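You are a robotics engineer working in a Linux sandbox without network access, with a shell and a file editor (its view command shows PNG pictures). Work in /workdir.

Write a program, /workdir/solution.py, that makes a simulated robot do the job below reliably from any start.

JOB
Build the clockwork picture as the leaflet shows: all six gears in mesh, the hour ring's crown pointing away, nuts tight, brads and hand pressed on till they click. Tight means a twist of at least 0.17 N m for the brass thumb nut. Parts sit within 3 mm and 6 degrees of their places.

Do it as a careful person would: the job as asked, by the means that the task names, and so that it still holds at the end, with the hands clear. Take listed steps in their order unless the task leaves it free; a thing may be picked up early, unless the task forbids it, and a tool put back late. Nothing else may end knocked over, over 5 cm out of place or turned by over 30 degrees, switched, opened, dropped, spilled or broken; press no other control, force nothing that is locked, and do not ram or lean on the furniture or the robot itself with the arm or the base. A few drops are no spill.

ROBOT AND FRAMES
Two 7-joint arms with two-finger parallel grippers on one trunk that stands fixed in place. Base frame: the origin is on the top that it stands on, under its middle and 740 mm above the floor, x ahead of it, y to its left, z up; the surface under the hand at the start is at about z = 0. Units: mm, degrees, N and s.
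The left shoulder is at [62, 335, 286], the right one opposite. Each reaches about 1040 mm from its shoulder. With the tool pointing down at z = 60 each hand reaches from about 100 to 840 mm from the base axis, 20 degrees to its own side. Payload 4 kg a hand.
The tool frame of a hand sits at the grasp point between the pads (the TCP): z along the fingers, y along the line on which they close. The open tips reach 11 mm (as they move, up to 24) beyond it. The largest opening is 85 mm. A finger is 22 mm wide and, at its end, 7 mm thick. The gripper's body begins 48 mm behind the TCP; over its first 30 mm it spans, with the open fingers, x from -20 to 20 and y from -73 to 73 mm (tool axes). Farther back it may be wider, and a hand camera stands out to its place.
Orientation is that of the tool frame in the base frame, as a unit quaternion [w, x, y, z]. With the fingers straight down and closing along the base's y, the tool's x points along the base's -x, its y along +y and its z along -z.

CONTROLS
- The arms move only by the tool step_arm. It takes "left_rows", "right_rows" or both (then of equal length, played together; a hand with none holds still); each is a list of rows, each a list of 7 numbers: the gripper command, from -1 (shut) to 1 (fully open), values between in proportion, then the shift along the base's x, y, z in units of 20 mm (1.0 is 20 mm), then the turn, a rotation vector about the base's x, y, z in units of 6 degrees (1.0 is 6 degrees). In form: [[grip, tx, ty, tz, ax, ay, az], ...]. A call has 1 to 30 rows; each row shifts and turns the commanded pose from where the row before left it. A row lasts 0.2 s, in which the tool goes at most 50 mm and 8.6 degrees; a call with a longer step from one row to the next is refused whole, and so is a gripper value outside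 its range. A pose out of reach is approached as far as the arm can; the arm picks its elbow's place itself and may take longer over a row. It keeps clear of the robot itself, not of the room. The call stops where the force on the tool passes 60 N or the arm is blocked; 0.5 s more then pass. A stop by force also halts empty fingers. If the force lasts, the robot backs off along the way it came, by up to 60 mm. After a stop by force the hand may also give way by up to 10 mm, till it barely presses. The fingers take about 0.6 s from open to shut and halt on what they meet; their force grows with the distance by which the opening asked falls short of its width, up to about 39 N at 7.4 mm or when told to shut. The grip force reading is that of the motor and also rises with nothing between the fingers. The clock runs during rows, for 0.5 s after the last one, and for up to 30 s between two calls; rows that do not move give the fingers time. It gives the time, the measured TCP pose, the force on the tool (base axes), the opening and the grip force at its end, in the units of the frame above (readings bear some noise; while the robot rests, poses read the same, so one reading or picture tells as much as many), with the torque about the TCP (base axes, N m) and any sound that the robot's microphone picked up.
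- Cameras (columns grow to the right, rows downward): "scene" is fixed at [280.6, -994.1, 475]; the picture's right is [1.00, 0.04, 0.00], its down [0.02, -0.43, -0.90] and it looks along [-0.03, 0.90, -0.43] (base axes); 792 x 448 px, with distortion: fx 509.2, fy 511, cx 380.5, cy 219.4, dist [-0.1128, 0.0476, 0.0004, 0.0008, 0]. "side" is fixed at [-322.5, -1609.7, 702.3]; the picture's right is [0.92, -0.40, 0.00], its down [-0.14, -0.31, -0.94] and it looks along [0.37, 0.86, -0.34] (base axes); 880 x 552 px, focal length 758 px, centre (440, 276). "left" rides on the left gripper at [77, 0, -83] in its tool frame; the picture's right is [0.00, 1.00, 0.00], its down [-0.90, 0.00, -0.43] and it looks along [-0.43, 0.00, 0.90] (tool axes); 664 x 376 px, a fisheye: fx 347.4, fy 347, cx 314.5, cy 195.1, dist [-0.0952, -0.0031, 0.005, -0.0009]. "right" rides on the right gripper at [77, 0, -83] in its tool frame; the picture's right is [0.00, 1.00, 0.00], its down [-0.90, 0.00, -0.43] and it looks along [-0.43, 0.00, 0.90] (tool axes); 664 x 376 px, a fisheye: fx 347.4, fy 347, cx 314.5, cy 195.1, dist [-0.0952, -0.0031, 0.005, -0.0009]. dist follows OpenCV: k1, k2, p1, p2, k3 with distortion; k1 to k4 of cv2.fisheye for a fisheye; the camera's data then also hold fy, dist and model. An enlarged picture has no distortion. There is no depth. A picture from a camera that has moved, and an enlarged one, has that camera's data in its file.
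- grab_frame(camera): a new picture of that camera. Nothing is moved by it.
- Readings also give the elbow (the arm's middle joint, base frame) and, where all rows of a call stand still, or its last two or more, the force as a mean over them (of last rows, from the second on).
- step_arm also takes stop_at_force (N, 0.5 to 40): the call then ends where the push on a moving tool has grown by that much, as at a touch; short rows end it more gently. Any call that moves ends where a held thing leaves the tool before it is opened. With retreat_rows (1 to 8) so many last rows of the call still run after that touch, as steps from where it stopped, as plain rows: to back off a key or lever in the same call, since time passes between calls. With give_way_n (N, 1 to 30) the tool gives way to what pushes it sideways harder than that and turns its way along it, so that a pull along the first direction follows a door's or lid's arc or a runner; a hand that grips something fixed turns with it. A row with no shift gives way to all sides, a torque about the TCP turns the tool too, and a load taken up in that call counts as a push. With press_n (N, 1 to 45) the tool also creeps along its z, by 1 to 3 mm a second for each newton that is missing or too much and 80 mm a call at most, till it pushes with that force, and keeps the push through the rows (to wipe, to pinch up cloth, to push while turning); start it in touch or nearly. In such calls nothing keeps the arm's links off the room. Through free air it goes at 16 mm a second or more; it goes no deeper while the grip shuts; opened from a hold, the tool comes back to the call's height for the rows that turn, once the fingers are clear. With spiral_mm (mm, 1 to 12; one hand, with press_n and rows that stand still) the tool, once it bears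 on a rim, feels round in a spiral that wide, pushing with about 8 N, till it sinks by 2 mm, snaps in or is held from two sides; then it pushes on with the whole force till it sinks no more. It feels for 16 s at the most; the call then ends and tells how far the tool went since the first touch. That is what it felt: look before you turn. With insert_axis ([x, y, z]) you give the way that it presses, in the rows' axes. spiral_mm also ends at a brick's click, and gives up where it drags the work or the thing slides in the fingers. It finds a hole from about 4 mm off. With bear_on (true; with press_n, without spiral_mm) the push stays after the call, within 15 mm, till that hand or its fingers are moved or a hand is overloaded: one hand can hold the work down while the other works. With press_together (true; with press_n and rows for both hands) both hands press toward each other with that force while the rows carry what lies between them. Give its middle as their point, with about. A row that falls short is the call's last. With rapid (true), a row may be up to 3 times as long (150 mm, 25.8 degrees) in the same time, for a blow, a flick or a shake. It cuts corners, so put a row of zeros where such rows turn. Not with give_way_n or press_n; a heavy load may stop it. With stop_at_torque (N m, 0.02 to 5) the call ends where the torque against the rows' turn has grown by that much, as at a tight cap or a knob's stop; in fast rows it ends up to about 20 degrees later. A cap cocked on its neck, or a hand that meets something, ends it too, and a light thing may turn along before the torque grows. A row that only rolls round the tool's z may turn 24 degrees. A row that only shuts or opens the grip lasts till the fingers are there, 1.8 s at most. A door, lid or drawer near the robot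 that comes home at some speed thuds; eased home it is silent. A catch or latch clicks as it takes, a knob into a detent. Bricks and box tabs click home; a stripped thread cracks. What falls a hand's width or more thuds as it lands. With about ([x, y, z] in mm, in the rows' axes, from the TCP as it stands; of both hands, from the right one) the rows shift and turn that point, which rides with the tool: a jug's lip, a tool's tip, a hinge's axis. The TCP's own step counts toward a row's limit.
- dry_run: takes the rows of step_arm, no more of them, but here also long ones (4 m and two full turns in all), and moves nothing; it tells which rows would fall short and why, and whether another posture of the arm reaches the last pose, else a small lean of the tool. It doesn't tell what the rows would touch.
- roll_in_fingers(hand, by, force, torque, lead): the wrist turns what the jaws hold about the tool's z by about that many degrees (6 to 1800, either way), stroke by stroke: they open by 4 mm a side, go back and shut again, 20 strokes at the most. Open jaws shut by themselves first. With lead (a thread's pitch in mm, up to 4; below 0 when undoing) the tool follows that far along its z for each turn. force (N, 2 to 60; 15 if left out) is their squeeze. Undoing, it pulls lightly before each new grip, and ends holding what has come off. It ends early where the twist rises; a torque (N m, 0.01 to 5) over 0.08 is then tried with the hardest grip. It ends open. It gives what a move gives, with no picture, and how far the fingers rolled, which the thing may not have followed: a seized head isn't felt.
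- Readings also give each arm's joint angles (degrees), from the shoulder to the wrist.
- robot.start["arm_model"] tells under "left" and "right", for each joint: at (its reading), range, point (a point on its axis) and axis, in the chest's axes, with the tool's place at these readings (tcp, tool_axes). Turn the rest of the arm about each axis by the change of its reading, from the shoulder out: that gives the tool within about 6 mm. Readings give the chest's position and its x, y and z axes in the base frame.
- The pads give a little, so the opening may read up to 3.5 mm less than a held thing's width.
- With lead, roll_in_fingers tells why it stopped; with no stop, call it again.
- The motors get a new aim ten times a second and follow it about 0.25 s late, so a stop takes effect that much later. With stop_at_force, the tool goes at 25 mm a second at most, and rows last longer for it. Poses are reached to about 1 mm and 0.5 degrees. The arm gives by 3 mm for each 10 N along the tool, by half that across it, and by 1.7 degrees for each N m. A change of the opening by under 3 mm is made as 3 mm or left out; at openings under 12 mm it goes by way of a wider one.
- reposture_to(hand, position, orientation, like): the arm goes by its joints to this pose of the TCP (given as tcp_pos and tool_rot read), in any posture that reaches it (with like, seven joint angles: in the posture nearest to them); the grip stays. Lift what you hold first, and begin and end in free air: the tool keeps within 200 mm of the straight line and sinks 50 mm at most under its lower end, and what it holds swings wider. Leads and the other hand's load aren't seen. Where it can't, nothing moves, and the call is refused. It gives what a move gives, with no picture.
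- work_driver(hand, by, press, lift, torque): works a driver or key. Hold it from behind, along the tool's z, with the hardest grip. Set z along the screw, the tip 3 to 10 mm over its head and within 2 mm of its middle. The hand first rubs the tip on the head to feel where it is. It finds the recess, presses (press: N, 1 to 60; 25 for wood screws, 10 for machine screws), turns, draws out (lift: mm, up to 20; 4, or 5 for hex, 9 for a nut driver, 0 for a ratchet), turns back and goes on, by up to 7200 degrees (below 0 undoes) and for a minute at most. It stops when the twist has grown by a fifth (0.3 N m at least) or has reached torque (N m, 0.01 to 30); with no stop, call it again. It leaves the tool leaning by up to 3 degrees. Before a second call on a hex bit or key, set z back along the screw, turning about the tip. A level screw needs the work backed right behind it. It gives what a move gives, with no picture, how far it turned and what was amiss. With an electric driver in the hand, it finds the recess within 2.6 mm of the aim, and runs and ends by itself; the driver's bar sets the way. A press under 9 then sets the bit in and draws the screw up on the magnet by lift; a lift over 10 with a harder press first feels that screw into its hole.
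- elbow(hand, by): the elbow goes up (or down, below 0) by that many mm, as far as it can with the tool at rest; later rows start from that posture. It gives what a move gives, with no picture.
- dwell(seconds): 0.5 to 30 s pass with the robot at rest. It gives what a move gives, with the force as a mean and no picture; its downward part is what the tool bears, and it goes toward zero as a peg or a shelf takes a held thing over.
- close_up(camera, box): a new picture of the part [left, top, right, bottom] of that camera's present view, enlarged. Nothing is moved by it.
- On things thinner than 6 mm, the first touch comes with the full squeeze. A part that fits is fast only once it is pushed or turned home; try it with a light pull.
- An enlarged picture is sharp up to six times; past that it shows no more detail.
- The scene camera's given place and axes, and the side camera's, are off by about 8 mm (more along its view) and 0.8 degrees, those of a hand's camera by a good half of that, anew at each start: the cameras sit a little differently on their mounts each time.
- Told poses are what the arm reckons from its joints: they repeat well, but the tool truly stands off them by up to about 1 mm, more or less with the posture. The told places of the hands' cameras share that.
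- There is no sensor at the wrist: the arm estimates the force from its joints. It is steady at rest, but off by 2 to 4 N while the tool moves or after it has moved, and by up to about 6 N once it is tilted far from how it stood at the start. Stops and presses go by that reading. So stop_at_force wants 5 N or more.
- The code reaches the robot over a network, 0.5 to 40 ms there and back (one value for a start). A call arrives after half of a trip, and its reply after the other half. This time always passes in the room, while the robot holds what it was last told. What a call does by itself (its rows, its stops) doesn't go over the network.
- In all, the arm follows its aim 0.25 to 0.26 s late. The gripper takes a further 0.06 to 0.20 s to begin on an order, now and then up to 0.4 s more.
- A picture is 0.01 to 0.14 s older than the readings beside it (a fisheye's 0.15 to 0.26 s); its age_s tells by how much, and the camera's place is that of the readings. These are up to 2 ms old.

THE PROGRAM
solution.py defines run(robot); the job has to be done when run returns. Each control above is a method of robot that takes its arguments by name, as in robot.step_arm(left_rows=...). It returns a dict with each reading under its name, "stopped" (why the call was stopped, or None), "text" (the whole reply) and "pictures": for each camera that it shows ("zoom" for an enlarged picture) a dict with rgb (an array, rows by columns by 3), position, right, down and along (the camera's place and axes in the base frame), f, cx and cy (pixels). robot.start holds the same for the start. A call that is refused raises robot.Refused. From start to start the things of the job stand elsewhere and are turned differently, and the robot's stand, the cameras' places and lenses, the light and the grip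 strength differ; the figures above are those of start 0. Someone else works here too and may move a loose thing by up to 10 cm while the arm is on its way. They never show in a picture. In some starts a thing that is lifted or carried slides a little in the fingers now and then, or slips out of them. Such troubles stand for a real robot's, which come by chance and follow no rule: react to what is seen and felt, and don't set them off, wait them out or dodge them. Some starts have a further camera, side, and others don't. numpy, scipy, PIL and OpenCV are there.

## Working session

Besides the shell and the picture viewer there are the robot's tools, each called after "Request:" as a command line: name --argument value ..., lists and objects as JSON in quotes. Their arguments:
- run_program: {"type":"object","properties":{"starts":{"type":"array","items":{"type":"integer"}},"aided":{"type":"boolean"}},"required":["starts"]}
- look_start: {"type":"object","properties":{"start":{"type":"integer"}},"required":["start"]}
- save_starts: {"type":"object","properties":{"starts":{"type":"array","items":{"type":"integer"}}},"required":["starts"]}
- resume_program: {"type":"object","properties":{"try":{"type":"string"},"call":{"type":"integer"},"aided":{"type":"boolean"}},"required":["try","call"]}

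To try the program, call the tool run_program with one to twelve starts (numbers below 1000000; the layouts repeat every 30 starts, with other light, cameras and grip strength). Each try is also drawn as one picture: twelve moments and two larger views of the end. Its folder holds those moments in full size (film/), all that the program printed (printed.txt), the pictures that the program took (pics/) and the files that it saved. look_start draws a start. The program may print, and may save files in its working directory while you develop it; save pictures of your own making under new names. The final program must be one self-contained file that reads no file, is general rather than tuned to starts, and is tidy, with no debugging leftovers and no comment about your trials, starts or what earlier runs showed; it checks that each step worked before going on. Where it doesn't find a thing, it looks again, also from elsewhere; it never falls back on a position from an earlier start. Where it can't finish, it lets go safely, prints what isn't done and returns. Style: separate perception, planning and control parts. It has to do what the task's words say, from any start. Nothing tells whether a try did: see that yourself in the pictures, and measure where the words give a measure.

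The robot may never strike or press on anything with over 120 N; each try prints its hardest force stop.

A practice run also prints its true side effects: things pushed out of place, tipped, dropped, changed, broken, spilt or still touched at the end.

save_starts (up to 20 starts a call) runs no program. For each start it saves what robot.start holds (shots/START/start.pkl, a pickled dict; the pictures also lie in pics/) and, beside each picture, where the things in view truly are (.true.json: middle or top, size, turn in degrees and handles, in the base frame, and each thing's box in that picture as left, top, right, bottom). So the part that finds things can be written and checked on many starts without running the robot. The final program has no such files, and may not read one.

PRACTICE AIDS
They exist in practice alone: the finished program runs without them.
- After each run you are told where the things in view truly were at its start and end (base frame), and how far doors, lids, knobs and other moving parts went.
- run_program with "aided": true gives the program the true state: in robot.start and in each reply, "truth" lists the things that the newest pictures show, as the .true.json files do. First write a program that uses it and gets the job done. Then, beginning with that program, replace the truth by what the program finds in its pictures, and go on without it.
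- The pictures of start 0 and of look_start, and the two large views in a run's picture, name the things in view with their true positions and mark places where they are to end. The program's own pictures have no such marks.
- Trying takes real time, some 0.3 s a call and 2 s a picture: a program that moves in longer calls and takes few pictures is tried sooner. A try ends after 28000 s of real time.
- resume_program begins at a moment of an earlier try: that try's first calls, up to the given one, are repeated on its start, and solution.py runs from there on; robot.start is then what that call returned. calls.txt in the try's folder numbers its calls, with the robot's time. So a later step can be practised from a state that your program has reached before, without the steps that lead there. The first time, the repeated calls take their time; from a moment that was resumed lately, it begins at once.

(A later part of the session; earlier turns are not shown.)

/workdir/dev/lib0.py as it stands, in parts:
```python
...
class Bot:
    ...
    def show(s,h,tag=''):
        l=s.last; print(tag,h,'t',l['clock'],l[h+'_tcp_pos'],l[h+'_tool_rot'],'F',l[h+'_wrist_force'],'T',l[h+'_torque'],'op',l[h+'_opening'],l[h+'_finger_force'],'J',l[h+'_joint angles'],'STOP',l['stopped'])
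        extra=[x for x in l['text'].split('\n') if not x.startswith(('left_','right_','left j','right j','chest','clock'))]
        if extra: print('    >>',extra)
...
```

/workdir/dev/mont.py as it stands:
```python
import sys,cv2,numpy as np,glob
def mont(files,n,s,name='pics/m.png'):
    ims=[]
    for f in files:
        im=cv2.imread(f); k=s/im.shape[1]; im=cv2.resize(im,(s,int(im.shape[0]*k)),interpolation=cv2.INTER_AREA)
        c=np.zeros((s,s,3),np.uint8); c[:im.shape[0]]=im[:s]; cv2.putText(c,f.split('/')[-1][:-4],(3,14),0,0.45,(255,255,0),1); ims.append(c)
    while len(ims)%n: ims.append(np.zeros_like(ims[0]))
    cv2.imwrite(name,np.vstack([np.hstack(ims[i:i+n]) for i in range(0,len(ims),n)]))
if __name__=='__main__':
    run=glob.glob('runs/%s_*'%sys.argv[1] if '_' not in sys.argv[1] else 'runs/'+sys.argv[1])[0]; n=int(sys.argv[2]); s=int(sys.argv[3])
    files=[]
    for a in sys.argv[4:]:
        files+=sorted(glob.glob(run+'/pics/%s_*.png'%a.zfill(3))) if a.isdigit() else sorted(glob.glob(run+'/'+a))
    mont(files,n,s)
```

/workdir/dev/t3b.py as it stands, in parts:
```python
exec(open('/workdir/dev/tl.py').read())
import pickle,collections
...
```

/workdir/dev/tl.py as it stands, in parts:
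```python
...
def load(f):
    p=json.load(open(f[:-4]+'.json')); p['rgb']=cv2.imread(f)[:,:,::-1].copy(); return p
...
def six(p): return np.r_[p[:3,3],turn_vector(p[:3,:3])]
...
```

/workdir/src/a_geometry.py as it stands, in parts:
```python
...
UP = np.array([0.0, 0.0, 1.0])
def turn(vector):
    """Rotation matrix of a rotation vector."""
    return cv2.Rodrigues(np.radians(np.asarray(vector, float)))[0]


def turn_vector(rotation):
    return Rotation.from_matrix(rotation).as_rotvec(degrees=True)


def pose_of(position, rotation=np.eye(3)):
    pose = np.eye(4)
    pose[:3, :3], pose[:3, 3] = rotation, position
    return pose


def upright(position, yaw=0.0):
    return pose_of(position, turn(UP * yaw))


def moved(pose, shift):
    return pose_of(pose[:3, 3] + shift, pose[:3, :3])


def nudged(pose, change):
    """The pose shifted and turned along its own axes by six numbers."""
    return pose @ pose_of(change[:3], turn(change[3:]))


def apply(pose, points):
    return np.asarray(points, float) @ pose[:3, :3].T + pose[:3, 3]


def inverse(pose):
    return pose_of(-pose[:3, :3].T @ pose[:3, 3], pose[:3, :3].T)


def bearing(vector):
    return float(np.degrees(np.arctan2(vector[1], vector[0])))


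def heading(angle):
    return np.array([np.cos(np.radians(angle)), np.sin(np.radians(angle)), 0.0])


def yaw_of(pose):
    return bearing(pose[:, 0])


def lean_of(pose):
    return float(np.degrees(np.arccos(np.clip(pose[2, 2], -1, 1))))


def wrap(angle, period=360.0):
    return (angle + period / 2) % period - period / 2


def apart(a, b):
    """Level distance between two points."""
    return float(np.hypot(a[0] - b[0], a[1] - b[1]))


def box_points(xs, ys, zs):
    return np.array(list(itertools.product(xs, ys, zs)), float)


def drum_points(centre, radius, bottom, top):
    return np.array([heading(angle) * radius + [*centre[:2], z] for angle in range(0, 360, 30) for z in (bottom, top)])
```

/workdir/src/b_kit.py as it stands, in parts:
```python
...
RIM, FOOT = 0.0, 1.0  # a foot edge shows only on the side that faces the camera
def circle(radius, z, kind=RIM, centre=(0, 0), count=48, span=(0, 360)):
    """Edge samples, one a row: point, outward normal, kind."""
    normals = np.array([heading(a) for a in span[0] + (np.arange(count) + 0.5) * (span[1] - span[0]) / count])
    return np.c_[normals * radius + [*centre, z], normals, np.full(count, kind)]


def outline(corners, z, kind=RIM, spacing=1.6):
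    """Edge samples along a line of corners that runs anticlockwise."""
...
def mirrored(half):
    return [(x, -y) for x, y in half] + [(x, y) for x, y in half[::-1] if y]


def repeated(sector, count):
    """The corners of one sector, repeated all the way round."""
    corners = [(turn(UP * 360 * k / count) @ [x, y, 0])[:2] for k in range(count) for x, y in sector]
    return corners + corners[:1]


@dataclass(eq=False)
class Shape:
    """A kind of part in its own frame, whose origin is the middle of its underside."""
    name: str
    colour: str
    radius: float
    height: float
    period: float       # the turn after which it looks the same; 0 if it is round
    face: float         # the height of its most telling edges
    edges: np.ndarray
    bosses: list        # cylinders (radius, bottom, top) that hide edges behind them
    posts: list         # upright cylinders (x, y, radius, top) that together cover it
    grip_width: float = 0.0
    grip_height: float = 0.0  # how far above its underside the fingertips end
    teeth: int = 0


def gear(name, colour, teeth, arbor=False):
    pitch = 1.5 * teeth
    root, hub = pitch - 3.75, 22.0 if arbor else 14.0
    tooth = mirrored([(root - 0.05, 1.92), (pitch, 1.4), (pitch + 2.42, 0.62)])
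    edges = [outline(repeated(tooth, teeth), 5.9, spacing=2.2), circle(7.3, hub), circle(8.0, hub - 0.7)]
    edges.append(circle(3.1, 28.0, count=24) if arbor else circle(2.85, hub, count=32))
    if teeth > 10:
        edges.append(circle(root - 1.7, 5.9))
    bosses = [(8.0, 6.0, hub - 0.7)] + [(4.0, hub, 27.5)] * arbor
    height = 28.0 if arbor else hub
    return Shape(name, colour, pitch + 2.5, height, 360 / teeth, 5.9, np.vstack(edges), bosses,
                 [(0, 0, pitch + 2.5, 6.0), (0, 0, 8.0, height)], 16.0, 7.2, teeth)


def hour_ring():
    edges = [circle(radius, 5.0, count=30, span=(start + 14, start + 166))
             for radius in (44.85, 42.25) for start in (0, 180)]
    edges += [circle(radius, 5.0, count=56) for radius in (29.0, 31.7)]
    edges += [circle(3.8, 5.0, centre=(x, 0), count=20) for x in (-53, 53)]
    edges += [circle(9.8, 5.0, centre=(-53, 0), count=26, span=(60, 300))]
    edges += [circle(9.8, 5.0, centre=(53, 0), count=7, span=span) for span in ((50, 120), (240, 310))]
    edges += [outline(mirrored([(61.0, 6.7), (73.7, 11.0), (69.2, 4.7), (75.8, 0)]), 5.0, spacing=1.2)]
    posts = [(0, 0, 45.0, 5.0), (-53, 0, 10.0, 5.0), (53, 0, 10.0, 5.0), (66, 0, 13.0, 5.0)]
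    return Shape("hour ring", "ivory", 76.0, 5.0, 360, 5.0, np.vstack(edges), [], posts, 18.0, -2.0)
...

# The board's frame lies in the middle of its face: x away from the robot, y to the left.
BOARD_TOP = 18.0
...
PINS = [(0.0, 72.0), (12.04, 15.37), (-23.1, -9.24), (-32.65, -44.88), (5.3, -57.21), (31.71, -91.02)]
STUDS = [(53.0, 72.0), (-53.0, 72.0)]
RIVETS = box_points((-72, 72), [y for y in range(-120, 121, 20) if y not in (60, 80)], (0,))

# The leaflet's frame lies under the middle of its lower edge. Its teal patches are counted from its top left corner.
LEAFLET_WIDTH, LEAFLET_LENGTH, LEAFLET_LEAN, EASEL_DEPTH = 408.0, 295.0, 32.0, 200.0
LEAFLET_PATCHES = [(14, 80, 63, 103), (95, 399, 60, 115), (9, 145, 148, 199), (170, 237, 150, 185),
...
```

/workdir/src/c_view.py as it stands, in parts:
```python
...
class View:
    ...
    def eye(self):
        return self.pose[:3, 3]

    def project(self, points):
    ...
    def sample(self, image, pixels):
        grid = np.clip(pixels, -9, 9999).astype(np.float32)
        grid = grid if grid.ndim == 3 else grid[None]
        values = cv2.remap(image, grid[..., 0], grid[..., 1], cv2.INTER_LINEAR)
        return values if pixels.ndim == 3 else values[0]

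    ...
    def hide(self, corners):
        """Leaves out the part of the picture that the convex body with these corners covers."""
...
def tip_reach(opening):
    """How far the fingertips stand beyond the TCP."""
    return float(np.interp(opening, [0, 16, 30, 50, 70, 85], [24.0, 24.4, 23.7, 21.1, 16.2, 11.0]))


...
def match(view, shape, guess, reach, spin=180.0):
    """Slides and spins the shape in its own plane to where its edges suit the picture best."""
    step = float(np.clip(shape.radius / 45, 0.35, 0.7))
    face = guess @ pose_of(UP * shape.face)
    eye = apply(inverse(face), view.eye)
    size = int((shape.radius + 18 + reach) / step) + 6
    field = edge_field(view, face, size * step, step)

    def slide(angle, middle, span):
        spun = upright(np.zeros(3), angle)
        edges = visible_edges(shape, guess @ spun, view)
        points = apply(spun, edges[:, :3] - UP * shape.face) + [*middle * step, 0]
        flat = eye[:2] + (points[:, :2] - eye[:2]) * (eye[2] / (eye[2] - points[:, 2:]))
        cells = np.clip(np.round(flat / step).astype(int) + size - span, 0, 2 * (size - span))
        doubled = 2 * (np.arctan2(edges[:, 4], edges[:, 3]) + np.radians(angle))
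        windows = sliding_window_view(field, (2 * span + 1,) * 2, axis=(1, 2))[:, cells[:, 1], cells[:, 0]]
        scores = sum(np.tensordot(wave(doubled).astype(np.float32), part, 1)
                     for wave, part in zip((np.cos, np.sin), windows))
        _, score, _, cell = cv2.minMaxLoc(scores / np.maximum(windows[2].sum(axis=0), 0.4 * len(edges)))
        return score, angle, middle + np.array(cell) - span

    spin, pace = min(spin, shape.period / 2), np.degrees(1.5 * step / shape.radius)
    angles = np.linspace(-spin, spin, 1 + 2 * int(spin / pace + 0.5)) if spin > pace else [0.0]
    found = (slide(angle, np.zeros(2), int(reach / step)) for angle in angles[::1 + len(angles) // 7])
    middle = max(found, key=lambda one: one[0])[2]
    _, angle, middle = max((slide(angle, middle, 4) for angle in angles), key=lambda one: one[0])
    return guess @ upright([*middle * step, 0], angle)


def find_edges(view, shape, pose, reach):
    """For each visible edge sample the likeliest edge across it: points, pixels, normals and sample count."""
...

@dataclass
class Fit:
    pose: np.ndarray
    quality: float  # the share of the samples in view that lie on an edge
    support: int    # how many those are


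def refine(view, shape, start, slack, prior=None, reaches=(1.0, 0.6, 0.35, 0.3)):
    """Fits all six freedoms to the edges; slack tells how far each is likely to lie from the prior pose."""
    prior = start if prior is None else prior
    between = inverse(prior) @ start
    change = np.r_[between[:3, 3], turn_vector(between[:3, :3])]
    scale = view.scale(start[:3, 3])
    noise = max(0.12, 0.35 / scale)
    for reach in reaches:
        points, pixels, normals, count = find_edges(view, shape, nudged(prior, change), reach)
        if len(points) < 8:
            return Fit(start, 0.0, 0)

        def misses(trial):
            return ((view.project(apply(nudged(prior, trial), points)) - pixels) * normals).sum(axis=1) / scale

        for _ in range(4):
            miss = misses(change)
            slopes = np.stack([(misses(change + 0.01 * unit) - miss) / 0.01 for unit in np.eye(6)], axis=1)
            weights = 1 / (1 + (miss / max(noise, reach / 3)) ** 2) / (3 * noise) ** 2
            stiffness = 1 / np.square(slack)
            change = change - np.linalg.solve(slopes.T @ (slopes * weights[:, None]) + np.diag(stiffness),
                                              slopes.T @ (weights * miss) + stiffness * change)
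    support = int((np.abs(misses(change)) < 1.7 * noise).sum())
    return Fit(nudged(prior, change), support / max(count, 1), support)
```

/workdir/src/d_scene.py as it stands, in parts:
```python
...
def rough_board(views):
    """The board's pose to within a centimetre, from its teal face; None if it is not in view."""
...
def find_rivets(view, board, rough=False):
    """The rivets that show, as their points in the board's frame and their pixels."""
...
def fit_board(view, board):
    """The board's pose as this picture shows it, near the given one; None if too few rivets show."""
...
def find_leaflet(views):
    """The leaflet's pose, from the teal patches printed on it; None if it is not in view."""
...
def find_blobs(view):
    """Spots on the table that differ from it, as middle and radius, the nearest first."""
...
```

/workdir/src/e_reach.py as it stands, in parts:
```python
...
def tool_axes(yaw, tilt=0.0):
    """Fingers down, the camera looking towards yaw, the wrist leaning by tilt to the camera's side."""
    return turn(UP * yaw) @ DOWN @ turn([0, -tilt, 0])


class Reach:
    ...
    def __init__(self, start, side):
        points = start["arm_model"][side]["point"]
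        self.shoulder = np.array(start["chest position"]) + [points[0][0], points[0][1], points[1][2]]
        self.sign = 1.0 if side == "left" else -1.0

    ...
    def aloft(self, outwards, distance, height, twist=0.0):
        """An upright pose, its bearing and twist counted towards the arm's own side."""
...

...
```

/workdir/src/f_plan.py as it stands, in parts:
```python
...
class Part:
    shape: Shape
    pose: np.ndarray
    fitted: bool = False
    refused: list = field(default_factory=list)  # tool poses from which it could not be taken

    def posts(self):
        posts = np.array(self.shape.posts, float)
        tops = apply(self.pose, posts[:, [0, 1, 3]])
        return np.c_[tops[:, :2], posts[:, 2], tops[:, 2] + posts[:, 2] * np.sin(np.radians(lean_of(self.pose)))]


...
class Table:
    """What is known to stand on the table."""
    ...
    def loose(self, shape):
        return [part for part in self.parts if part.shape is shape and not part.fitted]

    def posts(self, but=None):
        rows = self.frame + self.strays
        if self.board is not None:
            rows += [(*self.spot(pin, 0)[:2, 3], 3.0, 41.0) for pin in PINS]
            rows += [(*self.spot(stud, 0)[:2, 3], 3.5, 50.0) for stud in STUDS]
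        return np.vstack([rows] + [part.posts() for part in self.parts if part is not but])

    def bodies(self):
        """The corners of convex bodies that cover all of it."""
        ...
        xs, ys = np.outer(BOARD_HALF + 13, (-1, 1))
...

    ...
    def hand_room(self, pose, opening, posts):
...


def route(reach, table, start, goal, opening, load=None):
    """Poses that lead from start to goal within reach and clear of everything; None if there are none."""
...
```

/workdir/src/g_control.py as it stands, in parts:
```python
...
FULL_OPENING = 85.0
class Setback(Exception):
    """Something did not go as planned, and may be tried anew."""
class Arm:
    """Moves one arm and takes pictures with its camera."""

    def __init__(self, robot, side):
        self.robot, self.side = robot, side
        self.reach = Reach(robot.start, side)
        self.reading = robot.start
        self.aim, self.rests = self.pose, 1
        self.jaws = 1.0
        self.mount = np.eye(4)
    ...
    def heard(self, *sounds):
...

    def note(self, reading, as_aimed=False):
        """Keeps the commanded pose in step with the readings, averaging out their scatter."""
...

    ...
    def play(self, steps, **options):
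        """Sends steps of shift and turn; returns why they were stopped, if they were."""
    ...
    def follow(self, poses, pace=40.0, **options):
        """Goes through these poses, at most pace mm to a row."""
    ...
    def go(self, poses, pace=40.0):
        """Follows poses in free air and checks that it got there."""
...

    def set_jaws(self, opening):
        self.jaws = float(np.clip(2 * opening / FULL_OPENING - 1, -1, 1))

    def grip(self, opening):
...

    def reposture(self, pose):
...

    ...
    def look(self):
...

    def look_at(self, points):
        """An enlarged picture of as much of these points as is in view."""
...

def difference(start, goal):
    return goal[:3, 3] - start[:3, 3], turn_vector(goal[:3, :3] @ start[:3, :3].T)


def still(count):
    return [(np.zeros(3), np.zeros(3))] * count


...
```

```bash
cd /workdir && python3 - <<'E'
s=open('src/c_view.py').read()
i=s.index('@dataclass\nclass Fit')
s=s[:i]+'''@dataclass
class Fit:
    pose: np.ndarray
    quality: float  # the share of the samples in view that lie on an edge
    extent: float   # the share of all samples that do

    @property
    def good(self):
        return self.quality > 0.6 and self.extent > 0.25


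def refine(view, shape, start, prior, slack, axes=np.eye(3)):
    """Fits all six freedoms to the edges; slack tells how far along these axes each may lie from the prior pose."""
    def posed(change):
        return pose_of(prior[:3, 3] + axes @ change[:3], turn(axes @ change[3:]) @ prior[:3, :3])

    def misses(change):
        return ((view.project(apply(posed(change), points)) - pixels) * normals).sum(axis=1) / scale

    change = (np.array(difference(prior, start)) @ axes).ravel()
    scale = view.scale(start[:3, 3])
    noise, stiffness = max(0.12, 0.35 / scale), 1 / np.square(slack)
    for reach in (1.0, 0.6, 0.35, 0.3):
        points, pixels, normals, count = find_edges(view, shape, posed(change), reach)
        if len(points) < 8:
            return Fit(start, 0.0, 0.0)
        for _ in range(4):
            miss = misses(change)
            slopes = np.stack([(misses(change + 0.01 * unit) - miss) / 0.01 for unit in np.eye(6)], axis=1)
            weights = 1 / (1 + (miss / max(noise, reach / 3)) ** 2) / (3 * noise) ** 2
            change = change - np.linalg.solve(slopes.T @ (slopes * weights[:, None]) + np.diag(stiffness),
                                              slopes.T @ (weights * miss) + stiffness * change)
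    support = (np.abs(misses(change)) < 1.7 * noise).sum()
    return Fit(posed(change), support / max(count, 1), support / len(shape.edges))


def measure_resting(view, shape, guess, reach):
    """Fits a part that lies as level and as high as the guess."""
    found = match(view, shape, guess, reach)
    return refine(view, shape, found, found, (2, 2, 0.2, 0.2, 0.2, 5))


def has_colour(view, shape, pose):
    """Whether the part differs from the table round it as its kind should."""
    own, around = (np.median(view.sample(view.rgb, view.project(apply(pose, circle(*ring)[:, :3]))), axis=0) + 4
                   for ring in (shape.swatch, (shape.radius + 9, 0)))
    red, green, blue = np.log(own / around)
    return np.linalg.norm((np.array([red - green, blue - green, green]) - COLOURS[shape.colour]) / COLOUR_SPREAD) < 2


def identify(view, middle, radius):
    """The kind and pose of the part in this spot of the table, or None."""
    best = (0.0, None)
    for shape in KIT:
        if 0.55 * shape.radius - 2 < radius < 1.4 * shape.radius + 14:
            for height in (BATTEN_TOP, 0.0) if shape is RING else (0.0,):
                reach = 8 + 0.45 * shape.radius + 0.6 * max(radius - shape.radius, 0)
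                fit = measure_resting(view, shape, upright([*middle[:2], height]), reach)
                score = fit.quality * fit.extent * len(shape.edges)
                if fit.good and fit.extent > 0.42 and score > best[0] and has_colour(view, shape, fit.pose):
                    best = (score, (shape, fit.pose))
    return best[1]
'''
s=s.replace("field = edge_field","picture = edge_field").replace("sliding_window_view(field,","sliding_window_view(picture,")
open('src/c_view.py','w').write(s)

s=open('src/g_control.py').read()
d='''def difference(start, goal):
    return goal[:3, 3] - start[:3, 3], turn_vector(goal[:3, :3] @ start[:3, :3].T)


'''
s=s.replace(d,'')
open('src/g_control.py','w').write(s)
s=open('src/a_geometry.py').read()
s=s.replace('def bearing(',d.replace("goal):\n",'goal):\n    """The shift and the turn that lead from one pose to another."""\n')+'def bearing(')
open('src/a_geometry.py','w').write(s)

s=open('src/b_kit.py').read()
i=s.index('@dataclass(eq=False)\nclass Shape'); j=s.index("# The board's frame")
s=s[:i]+'''@dataclass(eq=False)
class Shape:
    """A kind of part in its own frame, whose origin is the middle of its underside."""
    name: str
    colour: str
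    swatch: tuple       # radius and height of a circle that shows its colour
    radius: float
    height: float
    period: float       # the turn after which it looks the same; 0 if it is round
    face: float         # the height of its most telling edges
    edges: np.ndarray
    posts: list         # upright cylinders (x, y, radius, top) that together cover it
    grip_width: float
    grip_height: float  # how far above its underside the fingertips end
    bosses: tuple = ()  # cylinders (radius, bottom, top) that hide edges behind them


def gear(name, colour, teeth, arbor=False):
    pitch = 1.5 * teeth
    root, hub, height = pitch - 3.75, 22.0 if arbor else 14.0, 28.0 if arbor else 14.0
    tooth = mirrored([(root - 0.05, 1.92), (pitch, 1.4), (pitch + 2.42, 0.62)])
    edges = [outline(repeated(tooth, teeth), 5.9, spacing=2.2), circle(7.3, hub), circle(8.0, hub - 0.7)]
    edges.append(circle(3.1, height, count=24) if arbor else circle(2.85, hub, count=32))
    if teeth > 10:
        edges.append(circle(root - 1.7, 5.9))
    return Shape(name, colour, swatch=(5.8, hub), radius=pitch + 2.5, height=height, period=360 / teeth, face=5.9,
                 edges=np.vstack(edges), posts=[(0, 0, pitch + 2.5, 6.0), (0, 0, 8.0, height)], grip_width=16.0,
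                 grip_height=7.5, bosses=((8.0, 6.0, hub - 0.7),) + ((4.0, hub, 27.5),) * arbor)


def hour_ring():
    """The crown lies on the x axis."""
    edges = [circle(radius, 5.0, count=30, span=(start + 14, start + 166))
             for radius in (44.85, 42.25) for start in (0, 180)]
    edges += [circle(radius, 5.0, count=56) for radius in (29.0, 31.7)]
    edges += [circle(3.8, 5.0, centre=(x, 0), count=20) for x in (-53, 53)]
    edges += [circle(9.8, 5.0, centre=(-53, 0), count=26, span=(60, 300))]
    edges += [circle(9.8, 5.0, centre=(53, 0), count=7, span=span) for span in ((50, 120), (240, 310))]
    edges += [outline(mirrored([(61.0, 6.7), (73.7, 11.0), (69.2, 4.7), (75.8, 0)]), 5.0, spacing=1.2)]
    posts = [(0, 0, 45.0, 5.0), (-53, 0, 10.0, 5.0), (53, 0, 10.0, 5.0), (66, 0, 13.0, 5.0)]
    return Shape("hour ring", "ivory", swatch=(43.5, 5.0), radius=76.0, height=5.0, period=360, face=5.0,
                 edges=np.vstack(edges), posts=posts, grip_width=18.5, grip_height=0.7)


def enamel_brad():
    rosette = repeated([(8.25, 0), (7.53, 2.02)], 12)
    edges = [outline(rosette, 8.2, spacing=1.0), circle(8.0, 0, FOOT), circle(1.3, 10.4, count=12)]
    return Shape("enamel brad", "red", swatch=(4.0, 9.5), radius=8.3, height=11.0, period=30, face=8.2,
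                 edges=np.vstack(edges), posts=[(0, 0, 8.3, 11.0)], grip_width=16.0, grip_height=2.0)


def spacer():
    edges = [circle(7.5, 14.0), circle(3.45, 14.0, count=40), circle(7.5, 0, FOOT)]
    return Shape("copper spacer", "copper", swatch=(5.5, 14.0), radius=7.5, height=14.0, period=0, face=14.0,
                 edges=np.vstack(edges), posts=[(0, 0, 7.5, 14.0)], grip_width=15.0, grip_height=3.5)


def thumb_nut():
    edges = [circle(12.5, 13.0), circle(3.37, 14.0, count=48), circle(12.5, 4.0, FOOT)]
    return Shape("brass thumb nut", "brass", swatch=(7.0, 14.0), radius=12.8, height=14.0, period=0, face=13.5,
                 edges=np.vstack(edges), posts=[(0, 0, 12.8, 14.0)], grip_width=25.0, grip_height=3.5)


def clock_hand():
    """The pointer lies on the x axis."""
    pointer = mirrored([(8.5, 1.6), (22.7, 1.25), (25.5, 5.0), (37.5, 0)])
    edges = [circle(8.0, 9.0), circle(8.0, 0, FOOT, count=32), outline(pointer, 2.0, spacing=1.2)]
    return Shape("clock hand", "black", swatch=(4.0, 10.5), radius=38.0, height=11.0, period=360, face=9.0,
                 edges=np.vstack(edges), posts=[(0, 0, 8.0, 11.0), (16, 0, 8.0, 2.0), (30, 0, 8.0, 2.0)],
                 grip_width=16.0, grip_height=2.5, bosses=((8.0, 0.0, 9.0),))


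GEARS = [gear("largest brass gear", "brass", 20, arbor=True), gear("large pewter gear", "pewter", 18),
         gear("smallest copper gear", "copper", 10), gear("medium brass gear", "brass", 14),
         gear("small pewter gear", "pewter", 12), gear("broad copper gear", "copper", 16)]
BRAD, SPACER, RING, NUT, HAND = enamel_brad(), spacer(), hour_ring(), thumb_nut(), clock_hand()
KIT = {**{shape: 1 for shape in GEARS}, BRAD: 5, SPACER: 2, RING: 1, NUT: 2, HAND: 1}
BATTEN_TOP = 9.0  # the ring comes on two battens

# Colours as log ratios to the table's: red to green, blue to green, and green itself.
COLOURS = {"brass": (0.12, -0.45, 0.0), "pewter": (-0.05, 0.12, 0.25), "copper": (0.36, -0.24, -0.25),
           "red": (0.8, 0.1, -0.7), "ivory": (-0.03, 0.06, 0.35), "black": (-0.05, 0.16, -1.0)}
COLOUR_SPREAD = (0.17, 0.12, 0.42)

'''+s[j:]
s=s.replace('''
# The leaflet's frame''','''

@dataclass(eq=False)
class Place:
    """Where a part belongs on the board."""
    shape: Shape
    point: tuple
    seat: float   # the height of its underside when it is home
    mouth: float  # the height of the top of what it goes onto


STEPS = ([Place(shape, pin, 20.0, 39.0 if shape is GEARS[0] else 41.0) for shape, pin in zip(GEARS, PINS)]
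         + [Place(BRAD, pin, 34.5, 41.0) for pin in PINS[1:]] + [Place(SPACER, stud, 18.0, 50.0) for stud in STUDS]
         + [Place(RING, PINS[0], 32.0, 50.0)] + [Place(NUT, stud, 37.0, 50.0) for stud in STUDS]
         + [Place(HAND, PINS[0], 42.0, 48.0)])

# The leaflet's frame''')
open('src/b_kit.py','w').write(s)

s=open('src/f_plan.py').read()
s=s.replace('''    fitted: bool = False
    refused: list = field(default_factory=list)  # tool poses from which it could not be taken
''','''    place: Place = None
    refused: list = field(default_factory=list)  # tool poses that did not get hold of it
''').replace("and not part.fitted]","and part.place is None]")
s+='''

HOVER = 75.0
ROUND_TURNS = range(0, 360, 15)


def take_opening(shape):
    return shape.grip_width + 15


def leave_opening(shape):
    return shape.grip_width + 8


def grasps(part, tilt):
    """Tool poses in the part's frame that hold it, with the pads' lower corner on its middle when tilted."""
    shape = part.shape
    lead = 6.5 * np.sign(tilt)
    rise = shape.grip_height + (11 - abs(lead)) * np.sin(np.radians(abs(tilt)))
    if shape is RING:
        raised = part.pose[2, 3] > BATTEN_TOP / 2
        holds = [(heading(angle) * 35.8 + UP * (rise - 3.0 * (raised and angle == 90)), angle + side)
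                 for angle in (90, 60, 120, -110, -125, -50) for side in (-90, 90)]
    else:
        holds = [(UP * rise, yaw) for yaw in range(0, 360, 10)]
    reach = np.array([lead, 0, tip_reach(shape.grip_width)])
    return [pose_of(point - tool_axes(yaw, tilt) @ reach, tool_axes(yaw, tilt)) for point, yaw in holds]


def merit(reach, table, pose, opening, posts):
    """How comfortably the arm works at this pose, up to 28; below 0 if it cannot."""
    margin = min(reach.margin(pose), reach.margin(moved(pose, UP * HOVER)))
    room = table.hand_room(pose, opening, posts) if margin > 0 else -1
    return min(room, 14) + min(margin / 2, 14) if room > 2 else -1


def takings(reach, table, part, tilt):
    """The grasps that this arm can take the part with and their merits, the best first."""
    posts, found = table.posts(but=part), []
    for grasp in grasps(part, tilt):
        pose = part.pose @ grasp
        if not any(max(map(np.linalg.norm, difference(pose, other))) < 22 for other in part.refused):
            found.append((merit(reach, table, pose, take_opening(part.shape), posts), grasp))
    return sorted((one for one in found if one[0] > 0), key=lambda one: -one[0])


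def best_ending(reach, table, part, grasp, endings):
    """Of the poses in which the part may end, the one that suits this grasp best, and its merit."""
    posts = table.posts(but=part)
    rated = [(merit(reach, table, pose @ grasp, leave_opening(part.shape), posts), pose) for pose in endings]
    return max(rated, key=lambda one: (round(one[0]), -abs(reach.stance(one[1] @ grasp)[3])))


def endings(table, place):
    """The poses in which a part sits rightly in its place; a gear's teeth face the gaps of the one before."""
    shape, seat = place.shape, table.spot(place.point, place.seat)
    if shape in (RING, HAND):
        return [seat]
    if shape not in GEARS[1:]:
        return [seat @ upright(np.zeros(3), yaw) for yaw in ROUND_TURNS]
    before = table.fitted(GEARS[GEARS.index(shape) - 1])
    towards = bearing(seat[:3, 3] - before.pose[:3, 3])
    tooth = towards + 180 + (0.5 - (yaw_of(before.pose) - towards) / before.shape.period) * shape.period
    return [upright(seat[:3, 3], yaw) for yaw in np.arange(0, 359, shape.period) + tooth]


def plan_fitting(reaches, table, part, place):
    """The merit, arm and upright grasp that bring the part to its place in one go; None if there is none."""
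    best = None
    for reach in reaches:
        for taking, grasp in takings(reach, table, part, 0):
            bonus = (3 * (grasp[2, 3] < tip_reach(part.shape.grip_width))
                     - apart(part.pose[:3, 3], reach.shoulder) / 300)
            if best and taking + bonus <= best[0]:
                continue
            leaving = best_ending(reach, table, part, grasp, endings(table, place))[0]
            if leaving > 0 and (best is None or min(taking, leaving) + bonus > best[0]):
                best = (min(taking, leaving) + bonus, reach, grasp)
    return best


def plan_fetching(reaches, table, part):
    """The merit, arm and grasp, tilted if need be, that take the part from where it lies; None if there is none."""
    options = [(taking - 0.4 * abs(tilt) - apart(part.pose[:3, 3], reach.shoulder) / 300, reach, grasp)
               for reach in reaches for tilt in (0, 12, -12, 20, -20, 28, -28, 35, -35, 42)
               for taking, grasp in takings(reach, table, part, tilt)[:1]]
    return max(options, key=lambda option: option[0], default=None)


def plan_resting(reaches, reach, table, part, grasp, place):
    """A free spot on the table for the held part, from which it can be fitted if there is such a spot."""
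    posts = table.posts(but=part)
    spots = [table.spot(point[:2], 0) for point in box_points(range(-180, 121, 30), range(-360, 361, 30), (0,))]
    spots = [spot for spot in spots if table.room(np.array([[*spot[:3, 3], part.shape.radius + 22]]), posts) > 0]
    spots.sort(key=lambda spot: apart(spot[:3, 3], part.pose[:3, 3]) + apart(spot[:3, 3], table.board[:3, 3]))
    best, lying = (-1, None), part.pose
    for spot in spots:
        leaving, pose = best_ending(reach, table, part, grasp, [nudged(spot, [0, 0, 0, 0, 0, yaw]) for yaw in ROUND_TURNS])
        if leaving > 0:
            part.pose = pose
            fitting = plan_fitting(reaches, table, part, place) if place else (28,)
            part.pose = lying
            best = max(best, (min(leaving, fitting[0]) if fitting else 0, pose), key=lambda one: one[0])
        if best[0] > 20:
            break
    return best[1]
'''
s=s.replace('''    def posts(self, but=None):
        rows''','''    def fitted(self, shape):
        return next(part for part in self.parts if part.shape is shape and part.place is not None)

    def posts(self, but=None):
        rows''')
open('src/f_plan.py','w').write(s)

s=open('src/g_control.py').read()
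s=s.replace('''    def set_jaws(self''','''    def feel(self, goal, pace, force=8.0):
        """Goes slowly towards the goal till it touches something; returns how far above the goal it ends."""
        self.follow([goal], pace, stop_at_force=force)
        return self.pose[2, 3] - goal[2, 3]

    def press(self, force, rows=5, **options):
        return self.play(still(rows), press_n=force, **options)

    def set_jaws(self''')
open('src/g_control.py','w').write(s)
E
cat > src/h_job.py <<'E'

# ======================================================================== the job

SAFE_HEIGHT = 335.0
CARRY_HEIGHT = 105.0
# Bearing, distance, height and twist of the poses from which an arm looks over the table.
OVERVIEWS = [(-35, 430, SAFE_HEIGHT, 0), (-30, 320, SAFE_HEIGHT, 140), (-55, 330, SAFE_HEIGHT, 120)]
SURVEYS = [(-62, 330, 250, 20), (-20, 290, 230, 0), (50, 290, 230, 0), (15, 430, SAFE_HEIGHT, 0),
           (15, 330, SAFE_HEIGHT, 140), (-30, 300, 250, 110)]


class Builder:
    def __init__(self, robot):
        self.arms = [Arm(robot, side) for side in ("left", "right")]
        self.reaches = [arm.reach for arm in self.arms]
        self.table = Table([reach.shoulder for reach in self.reaches])
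        self.busy = None   # the arm that is out over the table
        self.held = None   # the part in its fingers
        self.grasp = None  # the tool's pose in that part's frame

    # ---------------------------------------------------------------- getting about

    def travel(self, arm, goal):
        if self.busy not in (None, arm):
            self.park(self.busy)
        self.busy = arm
        self.rise(arm)
        poses = route(arm.reach, self.table, arm.aim, goal, max(arm.opening, (arm.jaws + 1) * FULL_OPENING / 2), self.held)
        if poses is None:
            raise Setback(f"the {arm.side} arm has no clear way")
        arm.go(poses)

    def rise(self, arm):
        if arm.aim[2, 3] < CARRY_HEIGHT - 8:
            arm.go([moved(arm.aim, UP * (CARRY_HEIGHT - arm.aim[2, 3]))], pace=20)

    def park(self, arm):
        twist = np.clip(arm.reach.stance(arm.aim)[3] * arm.reach.sign, -90, 90)
        self.travel(arm, arm.reach.aloft(50, 330, SAFE_HEIGHT, twist))
        self.busy = None

    def get_ready(self):
        for arm in self.arms:
            arm.go([moved(arm.aim, UP * max(SAFE_HEIGHT + 25 - arm.aim[2, 3], 1))])
        for arm in self.arms:
            arm.reposture(arm.reach.aloft(5, 330, SAFE_HEIGHT + 25))
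            self.park(arm)

    # ---------------------------------------------------------------- finding things

    def find_everything(self):
        views = []
        for arm in self.arms:
            for stance in OVERVIEWS:
                self.travel(arm, arm.reach.aloft(*stance))
                views.append(arm.look())
            if self.table.board is None:
                self.table.board = rough_board(views)
                self.table.leaflet, score = find_leaflet(views)
            self.calibrate(arm)
            for view in views[-len(OVERVIEWS):]:
                view.pose = view.told @ arm.mount
            self.table.leaflet, score = find_leaflet(views)
            for stance in SURVEYS:
                self.travel(arm, arm.reach.aloft(*stance))
                self.scan(arm)
        trace("found", [(p.shape.name, p.pose[:2, 3].round().tolist()) for p in self.table.parts if DEBUG], len(self.table.parts))

    def calibrate(self, arm):
        board, sightings = self.table.board, []
        for twist, height in ((130, 200), (45, 115), (-45, 200), (-130, 115)):
            outward = bearing(board[:3, 3] - arm.reach.shoulder)
            yaw = outward + 180 + arm.reach.sign * twist
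            place = board[:3, 3] + heading(yaw) * (55 - 0.25 * height) + UP * (height - BOARD_TOP)
            stance = arm.reach.stance(pose_of(place, tool_axes(yaw)))
            stance[1] = np.clip(stance[1], 255, 660)
            self.travel(arm, arm.reach.pose(stance))
            view = arm.look_at(apply(board, RIVETS * 1.15))
            points, pixels = find_rivets(view, board, rough=True)
            if len(points) >= 7:
                sightings.append((view, points, pixels))
        arm.mount, self.table.board, error = calibrate(sightings, board)
        trace("mount", six(arm.mount), six(self.table.board), error)

    def scan(self, arm):
        """Looks for parts that are not yet known."""
        view = arm.look()
        for body in self.table.bodies():
            view.hide(body)
        for middle, radius in find_blobs(view):
            if self.table.room(np.array([[*middle[:2], 0, 0]]), self.table.posts()) < 3:
                continue
            try:
                found = identify(arm.look_at(drum_points(middle, radius + 12, 0, 20)), middle, radius)
            except Setback:
                continue
            if found:
                self.table.add(Part(*found))

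    def search(self, shape, near=None):
        """Looks for a loose part of this kind, first round the given point and then everywhere."""
        spots = []
        if near is not None and self.busy:
            angle, distance, _, twist, _ = self.busy.reach.stance(pose_of(near, tool_axes(0)))
            sign = self.busy.reach.sign
            spots += [(self.busy, (sign * angle, np.clip(distance, 290, 600), 230, twist)) for twist in (0, 110)]
        for arm, stance in spots + [(arm, stance) for arm in self.arms for stance in SURVEYS]:
            try:
                arm.set_jaws(FULL_OPENING)
                self.travel(arm, arm.reach.aloft(*stance))
            except Setback:
                continue
            self.scan(arm)
            if self.table.complete(shape):
                return

    def sight_board(self, arm):
        board = fit_board(arm.look_at(apply(self.table.board, RIVETS * 1.1)), self.table.board)
        if board is None:
            raise Setback("the board does not show")
        trace("  board", six(board))
        return board

    def look_at_part(self, arm, shape, pose, margin):
        return arm.look_at(apply(pose, drum_points((0, 0), shape.radius + margin, 0, shape.height)))

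    # ---------------------------------------------------------------- taking and leaving

    def take(self, arm, part, grasp):
        shape, pose = part.shape, part.pose @ grasp
        arm.set_jaws(take_opening(shape))
        self.travel(arm, moved(pose, UP * HOVER))
        fit = measure_resting(self.look_at_part(arm, shape, part.pose, 14), shape, part.pose, 12)
        trace("  lies", shape.name, arm.side, six(fit.pose), fit.quality, fit.extent, arm.reach.stance(pose))
        if not fit.good:
            self.table.parts.remove(part)
            self.search(shape, part.pose[:3, 3])
            raise Setback(f"the {shape.name} was not where it had been")
        spin = 0 if shape.period < 360 else yaw_of(fit.pose) - yaw_of(part.pose)
        pose = upright(fit.pose[:3, 3], yaw_of(part.pose) + spin) @ grasp
        part.pose = fit.pose
        arm.go([moved(pose, UP * 30)], pace=20)
        if arm.feel(pose, 3.0) > 2:
            raise Setback(f"the fingers met something on their way down to the {shape.name}")
        arm.grip(0)
        trace("  opening", arm.opening, arm.pose[:3, 3] - pose[:3, 3])
        if abs(arm.opening - shape.grip_width) > 3:
            arm.grip(take_opening(shape))
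            raise Setback(f"the fingers missed the {shape.name}")
        self.held, self.grasp = part, inverse(part.pose) @ arm.pose
        if lean_of(pose) > 175:
            self.sight_held(arm, (2, 1, 0.3, 0.3, 0.5, 3))

    def sight_held(self, arm, slack):
        """Measures how the part sits in the fingers."""
        shape, guess = self.held.shape, arm.pose @ inverse(self.grasp)
        view = self.look_at_part(arm, shape, guess, 8)
        fit = refine(view, shape, match(view, shape, guess, 6, 10), guess, slack, arm.pose[:3, :3])
        trace("  held", six(inverse(arm.pose) @ guess)[:3], (np.array(difference(guess, fit.pose)) @ arm.pose[:3, :3]).ravel(), fit.quality, fit.extent)
        keep("held", view, shape.name, guess, arm.pose, fit.pose)
        if not fit.good:
            raise Setback(f"the {shape.name} does not show in the fingers")
        self.grasp = inverse(fit.pose) @ arm.pose

    def let_go(self, arm):
        part, self.held = self.held, None
        part.pose = arm.pose @ inverse(self.grasp)
        arm.grip(leave_opening(part.shape))
        self.rise(arm)

    def put_down(self, arm, place):
        part = self.held
        spot = plan_resting(self.reaches, arm.reach, self.table, part, self.grasp, place)
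        if spot is None:
            raise Setback("there is no free spot on the table")
        pose = spot @ self.grasp
        self.travel(arm, moved(pose, UP * HOVER))
        arm.go([moved(pose, UP * 15)], pace=20)
        trace("  down", six(spot), arm.feel(moved(pose, -2 * UP), 1.2))
        self.let_go(arm)
        part.pose, part.refused = spot, []

    def fetch(self, place):
        """Gets a part for this place into the fingers, setting it down within better reach if need be."""
        for _ in range(3):
            if not self.table.loose(place.shape):
                self.search(place.shape)
            parts = self.table.loose(place.shape)
            if not parts:
                raise Setback(f"no {place.shape.name} is to be seen")
            plans = [(plan, part) for part in parts if (plan := plan_fitting(self.reaches, self.table, part, place))]
            direct = bool(plans)
            plans = plans or [(plan, part) for part in parts if (plan := plan_fetching(self.reaches, self.table, part))]
            if not plans:
                raise Setback(f"the {place.shape.name} is out of reach")
            (_, reach, grasp), part = max(plans, key=lambda one: one[0][0])
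            arm = self.arms[self.reaches.index(reach)]
            self.take(arm, part, grasp)
            if direct:
                return
            self.put_down(arm, place)
        raise Setback(f"the {place.shape.name} cannot be brought to its place")

    # ---------------------------------------------------------------- fitting

    def line_up(self, arm, place):
        """Brings the held part over its place; returns the tool's pose at which it will be home."""
        rating, ending = best_ending(arm.reach, self.table, self.held, self.grasp, endings(self.table, place))
        self.travel(arm, moved(ending @ self.grasp, UP * (CARRY_HEIGHT - (ending @ self.grasp)[2, 3])))
        on_board = inverse(self.table.board) @ ending
        board = self.sight_board(arm)
        self.table.board = upright([*board[:2, 3], BOARD_TOP], yaw_of(board))
        self.sight_held(arm, (2, 0.5, 1.0, 0.4, 1.5, 3))
        return board @ on_board @ self.grasp

    def slip_on(self, arm, place, rest):
        """Lowers the held part onto its pin till it is less than rest above its seat."""
        home = self.line_up(arm, place)
        arm.go([moved(home, UP * (place.mouth + 4 - place.seat))], pace=15)
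        short = arm.feel(moved(home, -UP), 1.2) - 1
        trace("  short", short, arm.pose[:2, 3] - home[:2, 3], arm.reading[arm.side + "_wrist_force"], arm.reading["stopped"])
        if short > rest:
            arm.press(10, rows=2, spiral_mm=3)
            short = arm.pose[2, 3] - home[2, 3]
            trace("  spiral", short, arm.pose[:2, 3] - home[:2, 3], arm.reading["stopped"])
        if short > rest:
            raise Setback(f"the {place.shape.name} stopped {short:.1f} mm short of its seat")
        return short

    def check_seat(self, arm, part, place):
        seat = self.table.spot(place.point, place.seat)
        guess = upright(seat[:3, 3], yaw_of(part.pose))
        view = self.look_at_part(arm, part.shape, guess, 10)
        fit = refine(view, part.shape, match(view, part.shape, guess, 6), guess, (0.6, 0.6, 4, 1, 1, 30))
        trace("  seat", six(inverse(seat) @ fit.pose), fit.quality, fit.extent)
        keep("seat", view, part.shape.name, guess, arm.pose, fit.pose)
        part.pose = fit.pose

    def press_home(self, arm, place):
        shape = place.shape
        top = self.table.spot(place.point, place.seat + shape.height + tip_reach(0))
        home = pose_of(top[:3, 3], tool_axes(bearing(arm.aim[:, 1]) - 90))
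        arm.set_jaws(0)
        arm.go([moved(home, UP * 12)], pace=10)
        trace("  touch", arm.feel(moved(home, -2 * UP), 1.0) - 2)
        for force in (25, 35, 45):
            arm.press(force)
            trace("  press", force, arm.pose[:3, 3] - home[:3, 3], arm.reading.get("heard"), arm.reading[arm.side + "_wrist_force"])
            if arm.heard("snap", "click"):
                break
        self.rise(arm)

    def tighten(self, arm):
        for _ in range(6):
            arm.note(arm.robot.roll_in_fingers(hand=arm.side, by=720, lead=1.0, torque=0.25))
            trace("  roll", arm.pose[:3, 3], [line for line in arm.reading["text"].split("\n") if not line.startswith(("left_", "right_", "chest"))])
            if arm.reading["stopped"]:
                break

    def fit(self, place):
        if self.held is None:
            self.fetch(place)
        arm, part, shape = self.busy, self.held, place.shape
        self.slip_on(arm, place, {BRAD: 4, HAND: 4, NUT: 11.5}.get(shape, 2))
        if shape is NUT:
            checkpoint(self, "nut on")
            self.tighten(arm)
        self.let_go(arm)
        if shape in (BRAD, HAND):
            self.press_home(arm, place)
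        self.check_seat(arm, part, place)
        part.place = place

    def build(self):
        for number, place in enumerate(STEPS):
            if any(part.place is place for part in self.table.parts):
                continue
            checkpoint(self, f"step {number} {place.shape.name}")
            for _ in range(3):
                try:
                    self.fit(place)
                    break
                except Setback as why:
                    print("setback:", why)
            else:
                return
        self.park(self.busy)
E
python3 - <<'E'
s=open('/workdir/src/f_plan.py').read()
s=s.replace('''    def fitted(self, shape):''','''    def complete(self, shape):
        return sum(part.shape is shape for part in self.parts) >= KIT[shape]

    def add(self, part):
        """A part of a kind that is complete has been moved: the nearest one known is taken to be it."""
        same = sorted(self.loose(part.shape), key=lambda other: apart(other.pose[:3, 3], part.pose[:3, 3]))
        if same and (self.complete(part.shape) or apart(same[0].pose[:3, 3], part.pose[:3, 3]) < 12):
            self.parts.remove(same[0])
        if not self.complete(part.shape):
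            self.parts.append(part)

    def fitted(self, shape):''')
open('/workdir/src/f_plan.py','w').write(s)
E
cat > dev/wrap.py <<'E'
# development wrapper: tracing, checkpoints and resuming
exec(open('/workdir/dev/tl.py').read())
import pickle,os
DEBUG=False; LOG=[]; CALLS=[0]; CLOCK=[0]
def trace(*a): print('[%d]'%CALLS[0],*[round(float(x),2) if isinstance(x,(float,np.floating)) else x for x in a],flush=True)
def plain(x):
    if isinstance(x,View): return {'view':{k:v for k,v in x.__dict__.items() if k!='tone'}}
    if isinstance(x,(list,tuple)): return [plain(y) for y in x]
    return x
def keep(*a): LOG.append(plain(a+(CALLS[0],)))
class Proxy:
    def __init__(s,r): s._r=r; s.start=r.start; s.Refused=r.Refused
    def __getattr__(s,n):
        f=getattr(s._r,n)
        def g(**k):
            CALLS[0]+=1; r=f(**k)
            if r.get('heard'): trace('    heard',r['heard'])
            return r
        return g
KINDS=list(KIT)
def checkpoint(b,name):
    t=b.table
    st=dict(board=t.board,leaflet=t.leaflet,strays=t.strays,parts=[(KINDS.index(p.shape),p.pose,STEPS.index(p.place) if p.place else None) for p in t.parts],
        arms=[(a.mount,a.jaws,a.aim,{k:v for k,v in a.reading.items() if k not in('pictures','truth')}) for a in b.arms],busy=b.arms.index(b.busy) if b.busy else None,held=t.parts.index(b.held) if b.held else None,grasp=b.grasp,model=MODEL)
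    pickle.dump(st,open('state_%d.pkl'%CALLS[0],'wb')); trace('==',name,'t',max(a.reading['clock'] for a in b.arms))
def restore(robot,run,call):
    global MODEL
    st=pickle.load(open(glob.glob('/workdir/runs/%s*/state_%d.pkl'%(run,call))[0],'rb')); CALLS[0]=call
    MODEL=st['model']; robot.start={**max((a[3] for a in st['arms']),key=lambda r:r['clock']),**MODEL}
    b=Builder(robot); t=b.table; t.board,t.leaflet,t.strays=st['board'],st['leaflet'],st['strays']
    t.parts=[Part(KINDS[k],p,STEPS[s] if s is not None else None) for k,p,s in st['parts']]
    for a,x in zip(b.arms,st['arms']): a.mount,a.jaws,a.aim=x[:3]
    b.busy=b.arms[st['busy']] if st['busy'] is not None else None; b.held=t.parts[st['held']] if st['held'] is not None else None; b.grasp=st['grasp']
    return b
def devrun(robot,resume=None,then=None):
    global MODEL
    robot=Proxy(robot)
    try:
        if resume: b=restore(robot,*resume)
        else:
            MODEL={k:robot.start[k] for k in ('arm_model','chest position')}
            b=Builder(robot); b.get_ready(); b.find_everything()
        then(b) if then else b.build()
    finally:
        pickle.dump(LOG,open('log.pkl','wb'))
E
cat > solution.py <<'E'
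exec(open('/workdir/dev/wrap.py').read())
def run(robot): devrun(robot)
E
python3 -c "exec(open('/workdir/dev/wrap.py').read())"
```

```text
(no output)
```

Request:
run_program --starts '[6]' --aided true

```text
start 6: the program ran to its end; ended at 266 s after 160 calls; force stops 0; side effects: none; picture: runs/013_start6/film.png
truly, at the start (base frame, mm): largest brass gear middle [393.0, 180.0, 14.0], turned 87.0 degrees; large pewter gear middle [130.0, -422.0, 7.0], turned -96.0 degrees; smallest copper gear middle [478.0, 289.0, 7.0], turned 115.0 degrees; medium brass gear middle [284.0, -259.0, 7.0], turned -104.0 degrees; small pewter gear middle [102.0, -225.0, 7.0], turned 19.0 degrees; broad copper gear middle [415.0, -400.0, 7.0], turned -42.0 degrees; copper spacer middle [97.0, 62.0, 7.0], turned -79.0 degrees; copper spacer middle [407.0, 397.0, 7.0], turned -131.0 degrees; hour ring middle [265.0, 302.0, 12.0], turned 0.0 degrees; enamel brad middle [155.0, -121.0, 6.0], turned -3.0 degrees; enamel brad middle [107.0, -113.0, 6.0], turned 136.0 degrees; enamel brad middle [242.0, -187.0, 6.0], turned -6.0 degrees; enamel brad middle [152.0, -41.0, 6.0], turned 146.0 degrees; enamel brad middle [438.0, -8.0, 6.0], turned -83.0 degrees; brass thumb nut middle [183.0, 14.0, 7.0], turned -132.0 degrees; brass thumb nut middle [159.0, 327.0, 7.0], turned -108.0 degrees
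truly, at the end (base frame, mm): largest brass gear middle [315.0, 72.0, 34.0], turned 163.0 degrees; large pewter gear middle [184.0, -349.0, 7.0], turned 21.0 degrees; smallest copper gear middle [478.0, 289.0, 7.0], turned 115.0 degrees; medium brass gear middle [284.0, -259.0, 7.0], turned -104.0 degrees; small pewter gear middle [102.0, -225.0, 7.0], turned 19.0 degrees; broad copper gear middle [415.0, -400.0, 7.0], turned -42.0 degrees; copper spacer middle [97.0, 62.0, 7.0], turned -79.0 degrees; copper spacer middle [407.0, 397.0, 7.0], turned -131.0 degrees; hour ring middle [265.0, 302.0, 12.0], turned 0.0 degrees; enamel brad middle [155.0, -121.0, 6.0], turned -3.0 degrees; enamel brad middle [107.0, -113.0, 6.0], turned 136.0 degrees; enamel brad middle [242.0, -187.0, 6.0], turned -6.0 degrees; enamel brad middle [152.0, -41.0, 6.0], turned 146.0 degrees; enamel brad middle [438.0, -8.0, 6.0], turned -83.0 degrees; brass thumb nut middle [183.0, 14.0, 7.0], turned -132.0 degrees; brass thumb nut middle [159.0, 327.0, 7.0], turned -108.0 degrees
[22] mount [  1.45  -1.46 -11.37   0.57   0.01   0.22] [314.89   0.75  18.     0.     0.     0.18] 0.07
[83] mount [ 0.47 -3.61  0.18 -0.1  -0.43 -0.3 ] [314.85   0.2   18.     0.     0.    -0.16] 0.07
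[116] found [] 17
[116] == step 0 largest brass gear t 178.4
[120]   lies largest brass gear left [392.87 180.46  -0.16   0.09  -0.06  -2.45] 0.8 0.8 [-24.12 364.3   56.07 -98.39   0.04]
[123]   opening 15.2 [0.53 0.44 1.16]
[124]   held [ 0.57  0.09 33.06] [-0.31 -0.08  0.04 -0.04  0.02  0.07] 0.8 0.49
[127]   board [315.45   0.65  17.95   0.04  -0.01   0.17]
[128]   held [ 0.26  0.02 33.1 ] [ 0.25 -0.32  0.02  0.01 -0.02 -0.  ] 0.85 0.51
[130]   short 0.6 [ 0.07 -0.25] [-0.6, 1.0, 0.1] None
[133]   seat [-0.02 -0.34 -0.44  0.13 -0.08 73.49] 0.81 0.8
[133] == step 1 large pewter gear t 211.9
[136]   lies large pewter gear right [ 129.75 -421.17    0.04    0.15    0.12    3.56] 0.89 0.89 [-80.02 280.13   1.84 -16.42  35.02]
[139]   opening 15.9 [-0.98 -0.41 -0.33]
[143]   down [ 196.23 -269.7     0.      0.      0.    120.17] 2.22
[149]   lies large pewter gear left [ 197.12 -270.01   -0.03    0.05   -0.01  120.47] 0.96 0.96 [-77.2  614.98  56.1   27.37   0.  ]
[152]   opening 0.0 [-0.12  0.01  1.73]
setback: the fingers missed the large pewter gear
[156]   lies large pewter gear left [ 211.61 -271.37   -0.03    0.05   -0.01  126.47] 0.0 0.0 [-77.11 615.69  56.07  27.59   0.04]
setback: the large pewter gear was not where it had been
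setback: the left arm has no clear way
```

```bash
cd /workdir && tail -22 runs/013_start6/calls.txt | cut -c1-220; ls runs/013_start6/pics | tail -12; python3 dev/mont.py 013 4 450 149 156 158 159 160
```

```text
139 225.5 s step_arm
140 227.4 s step_arm
141 231.7 s step_arm
142 233.3 s step_arm
143 237.2 s step_arm
144 238.3 s step_arm
145 240.0 s step_arm
146 243.9 s step_arm
147 250.4 s step_arm
148 253.2 s step_arm
149 253.2 s close_up
150 254.8 s step_arm
151 258.0 s step_arm
152 258.9 s step_arm
153 260.0 s step_arm
154 261.9 s step_arm
155 263.0 s step_arm
156 263.0 s close_up
157 265.2 s step_arm
158 265.2 s grab_frame
159 265.5 s close_up
160 266.1 s close_up
160_zoom.json
160_zoom.png
176_zoom.json
176_zoom.png
183_zoom.json
183_zoom.png
186_left.json
186_left.png
187_zoom.json
187_zoom.png
188_zoom.json
188_zoom.png
```

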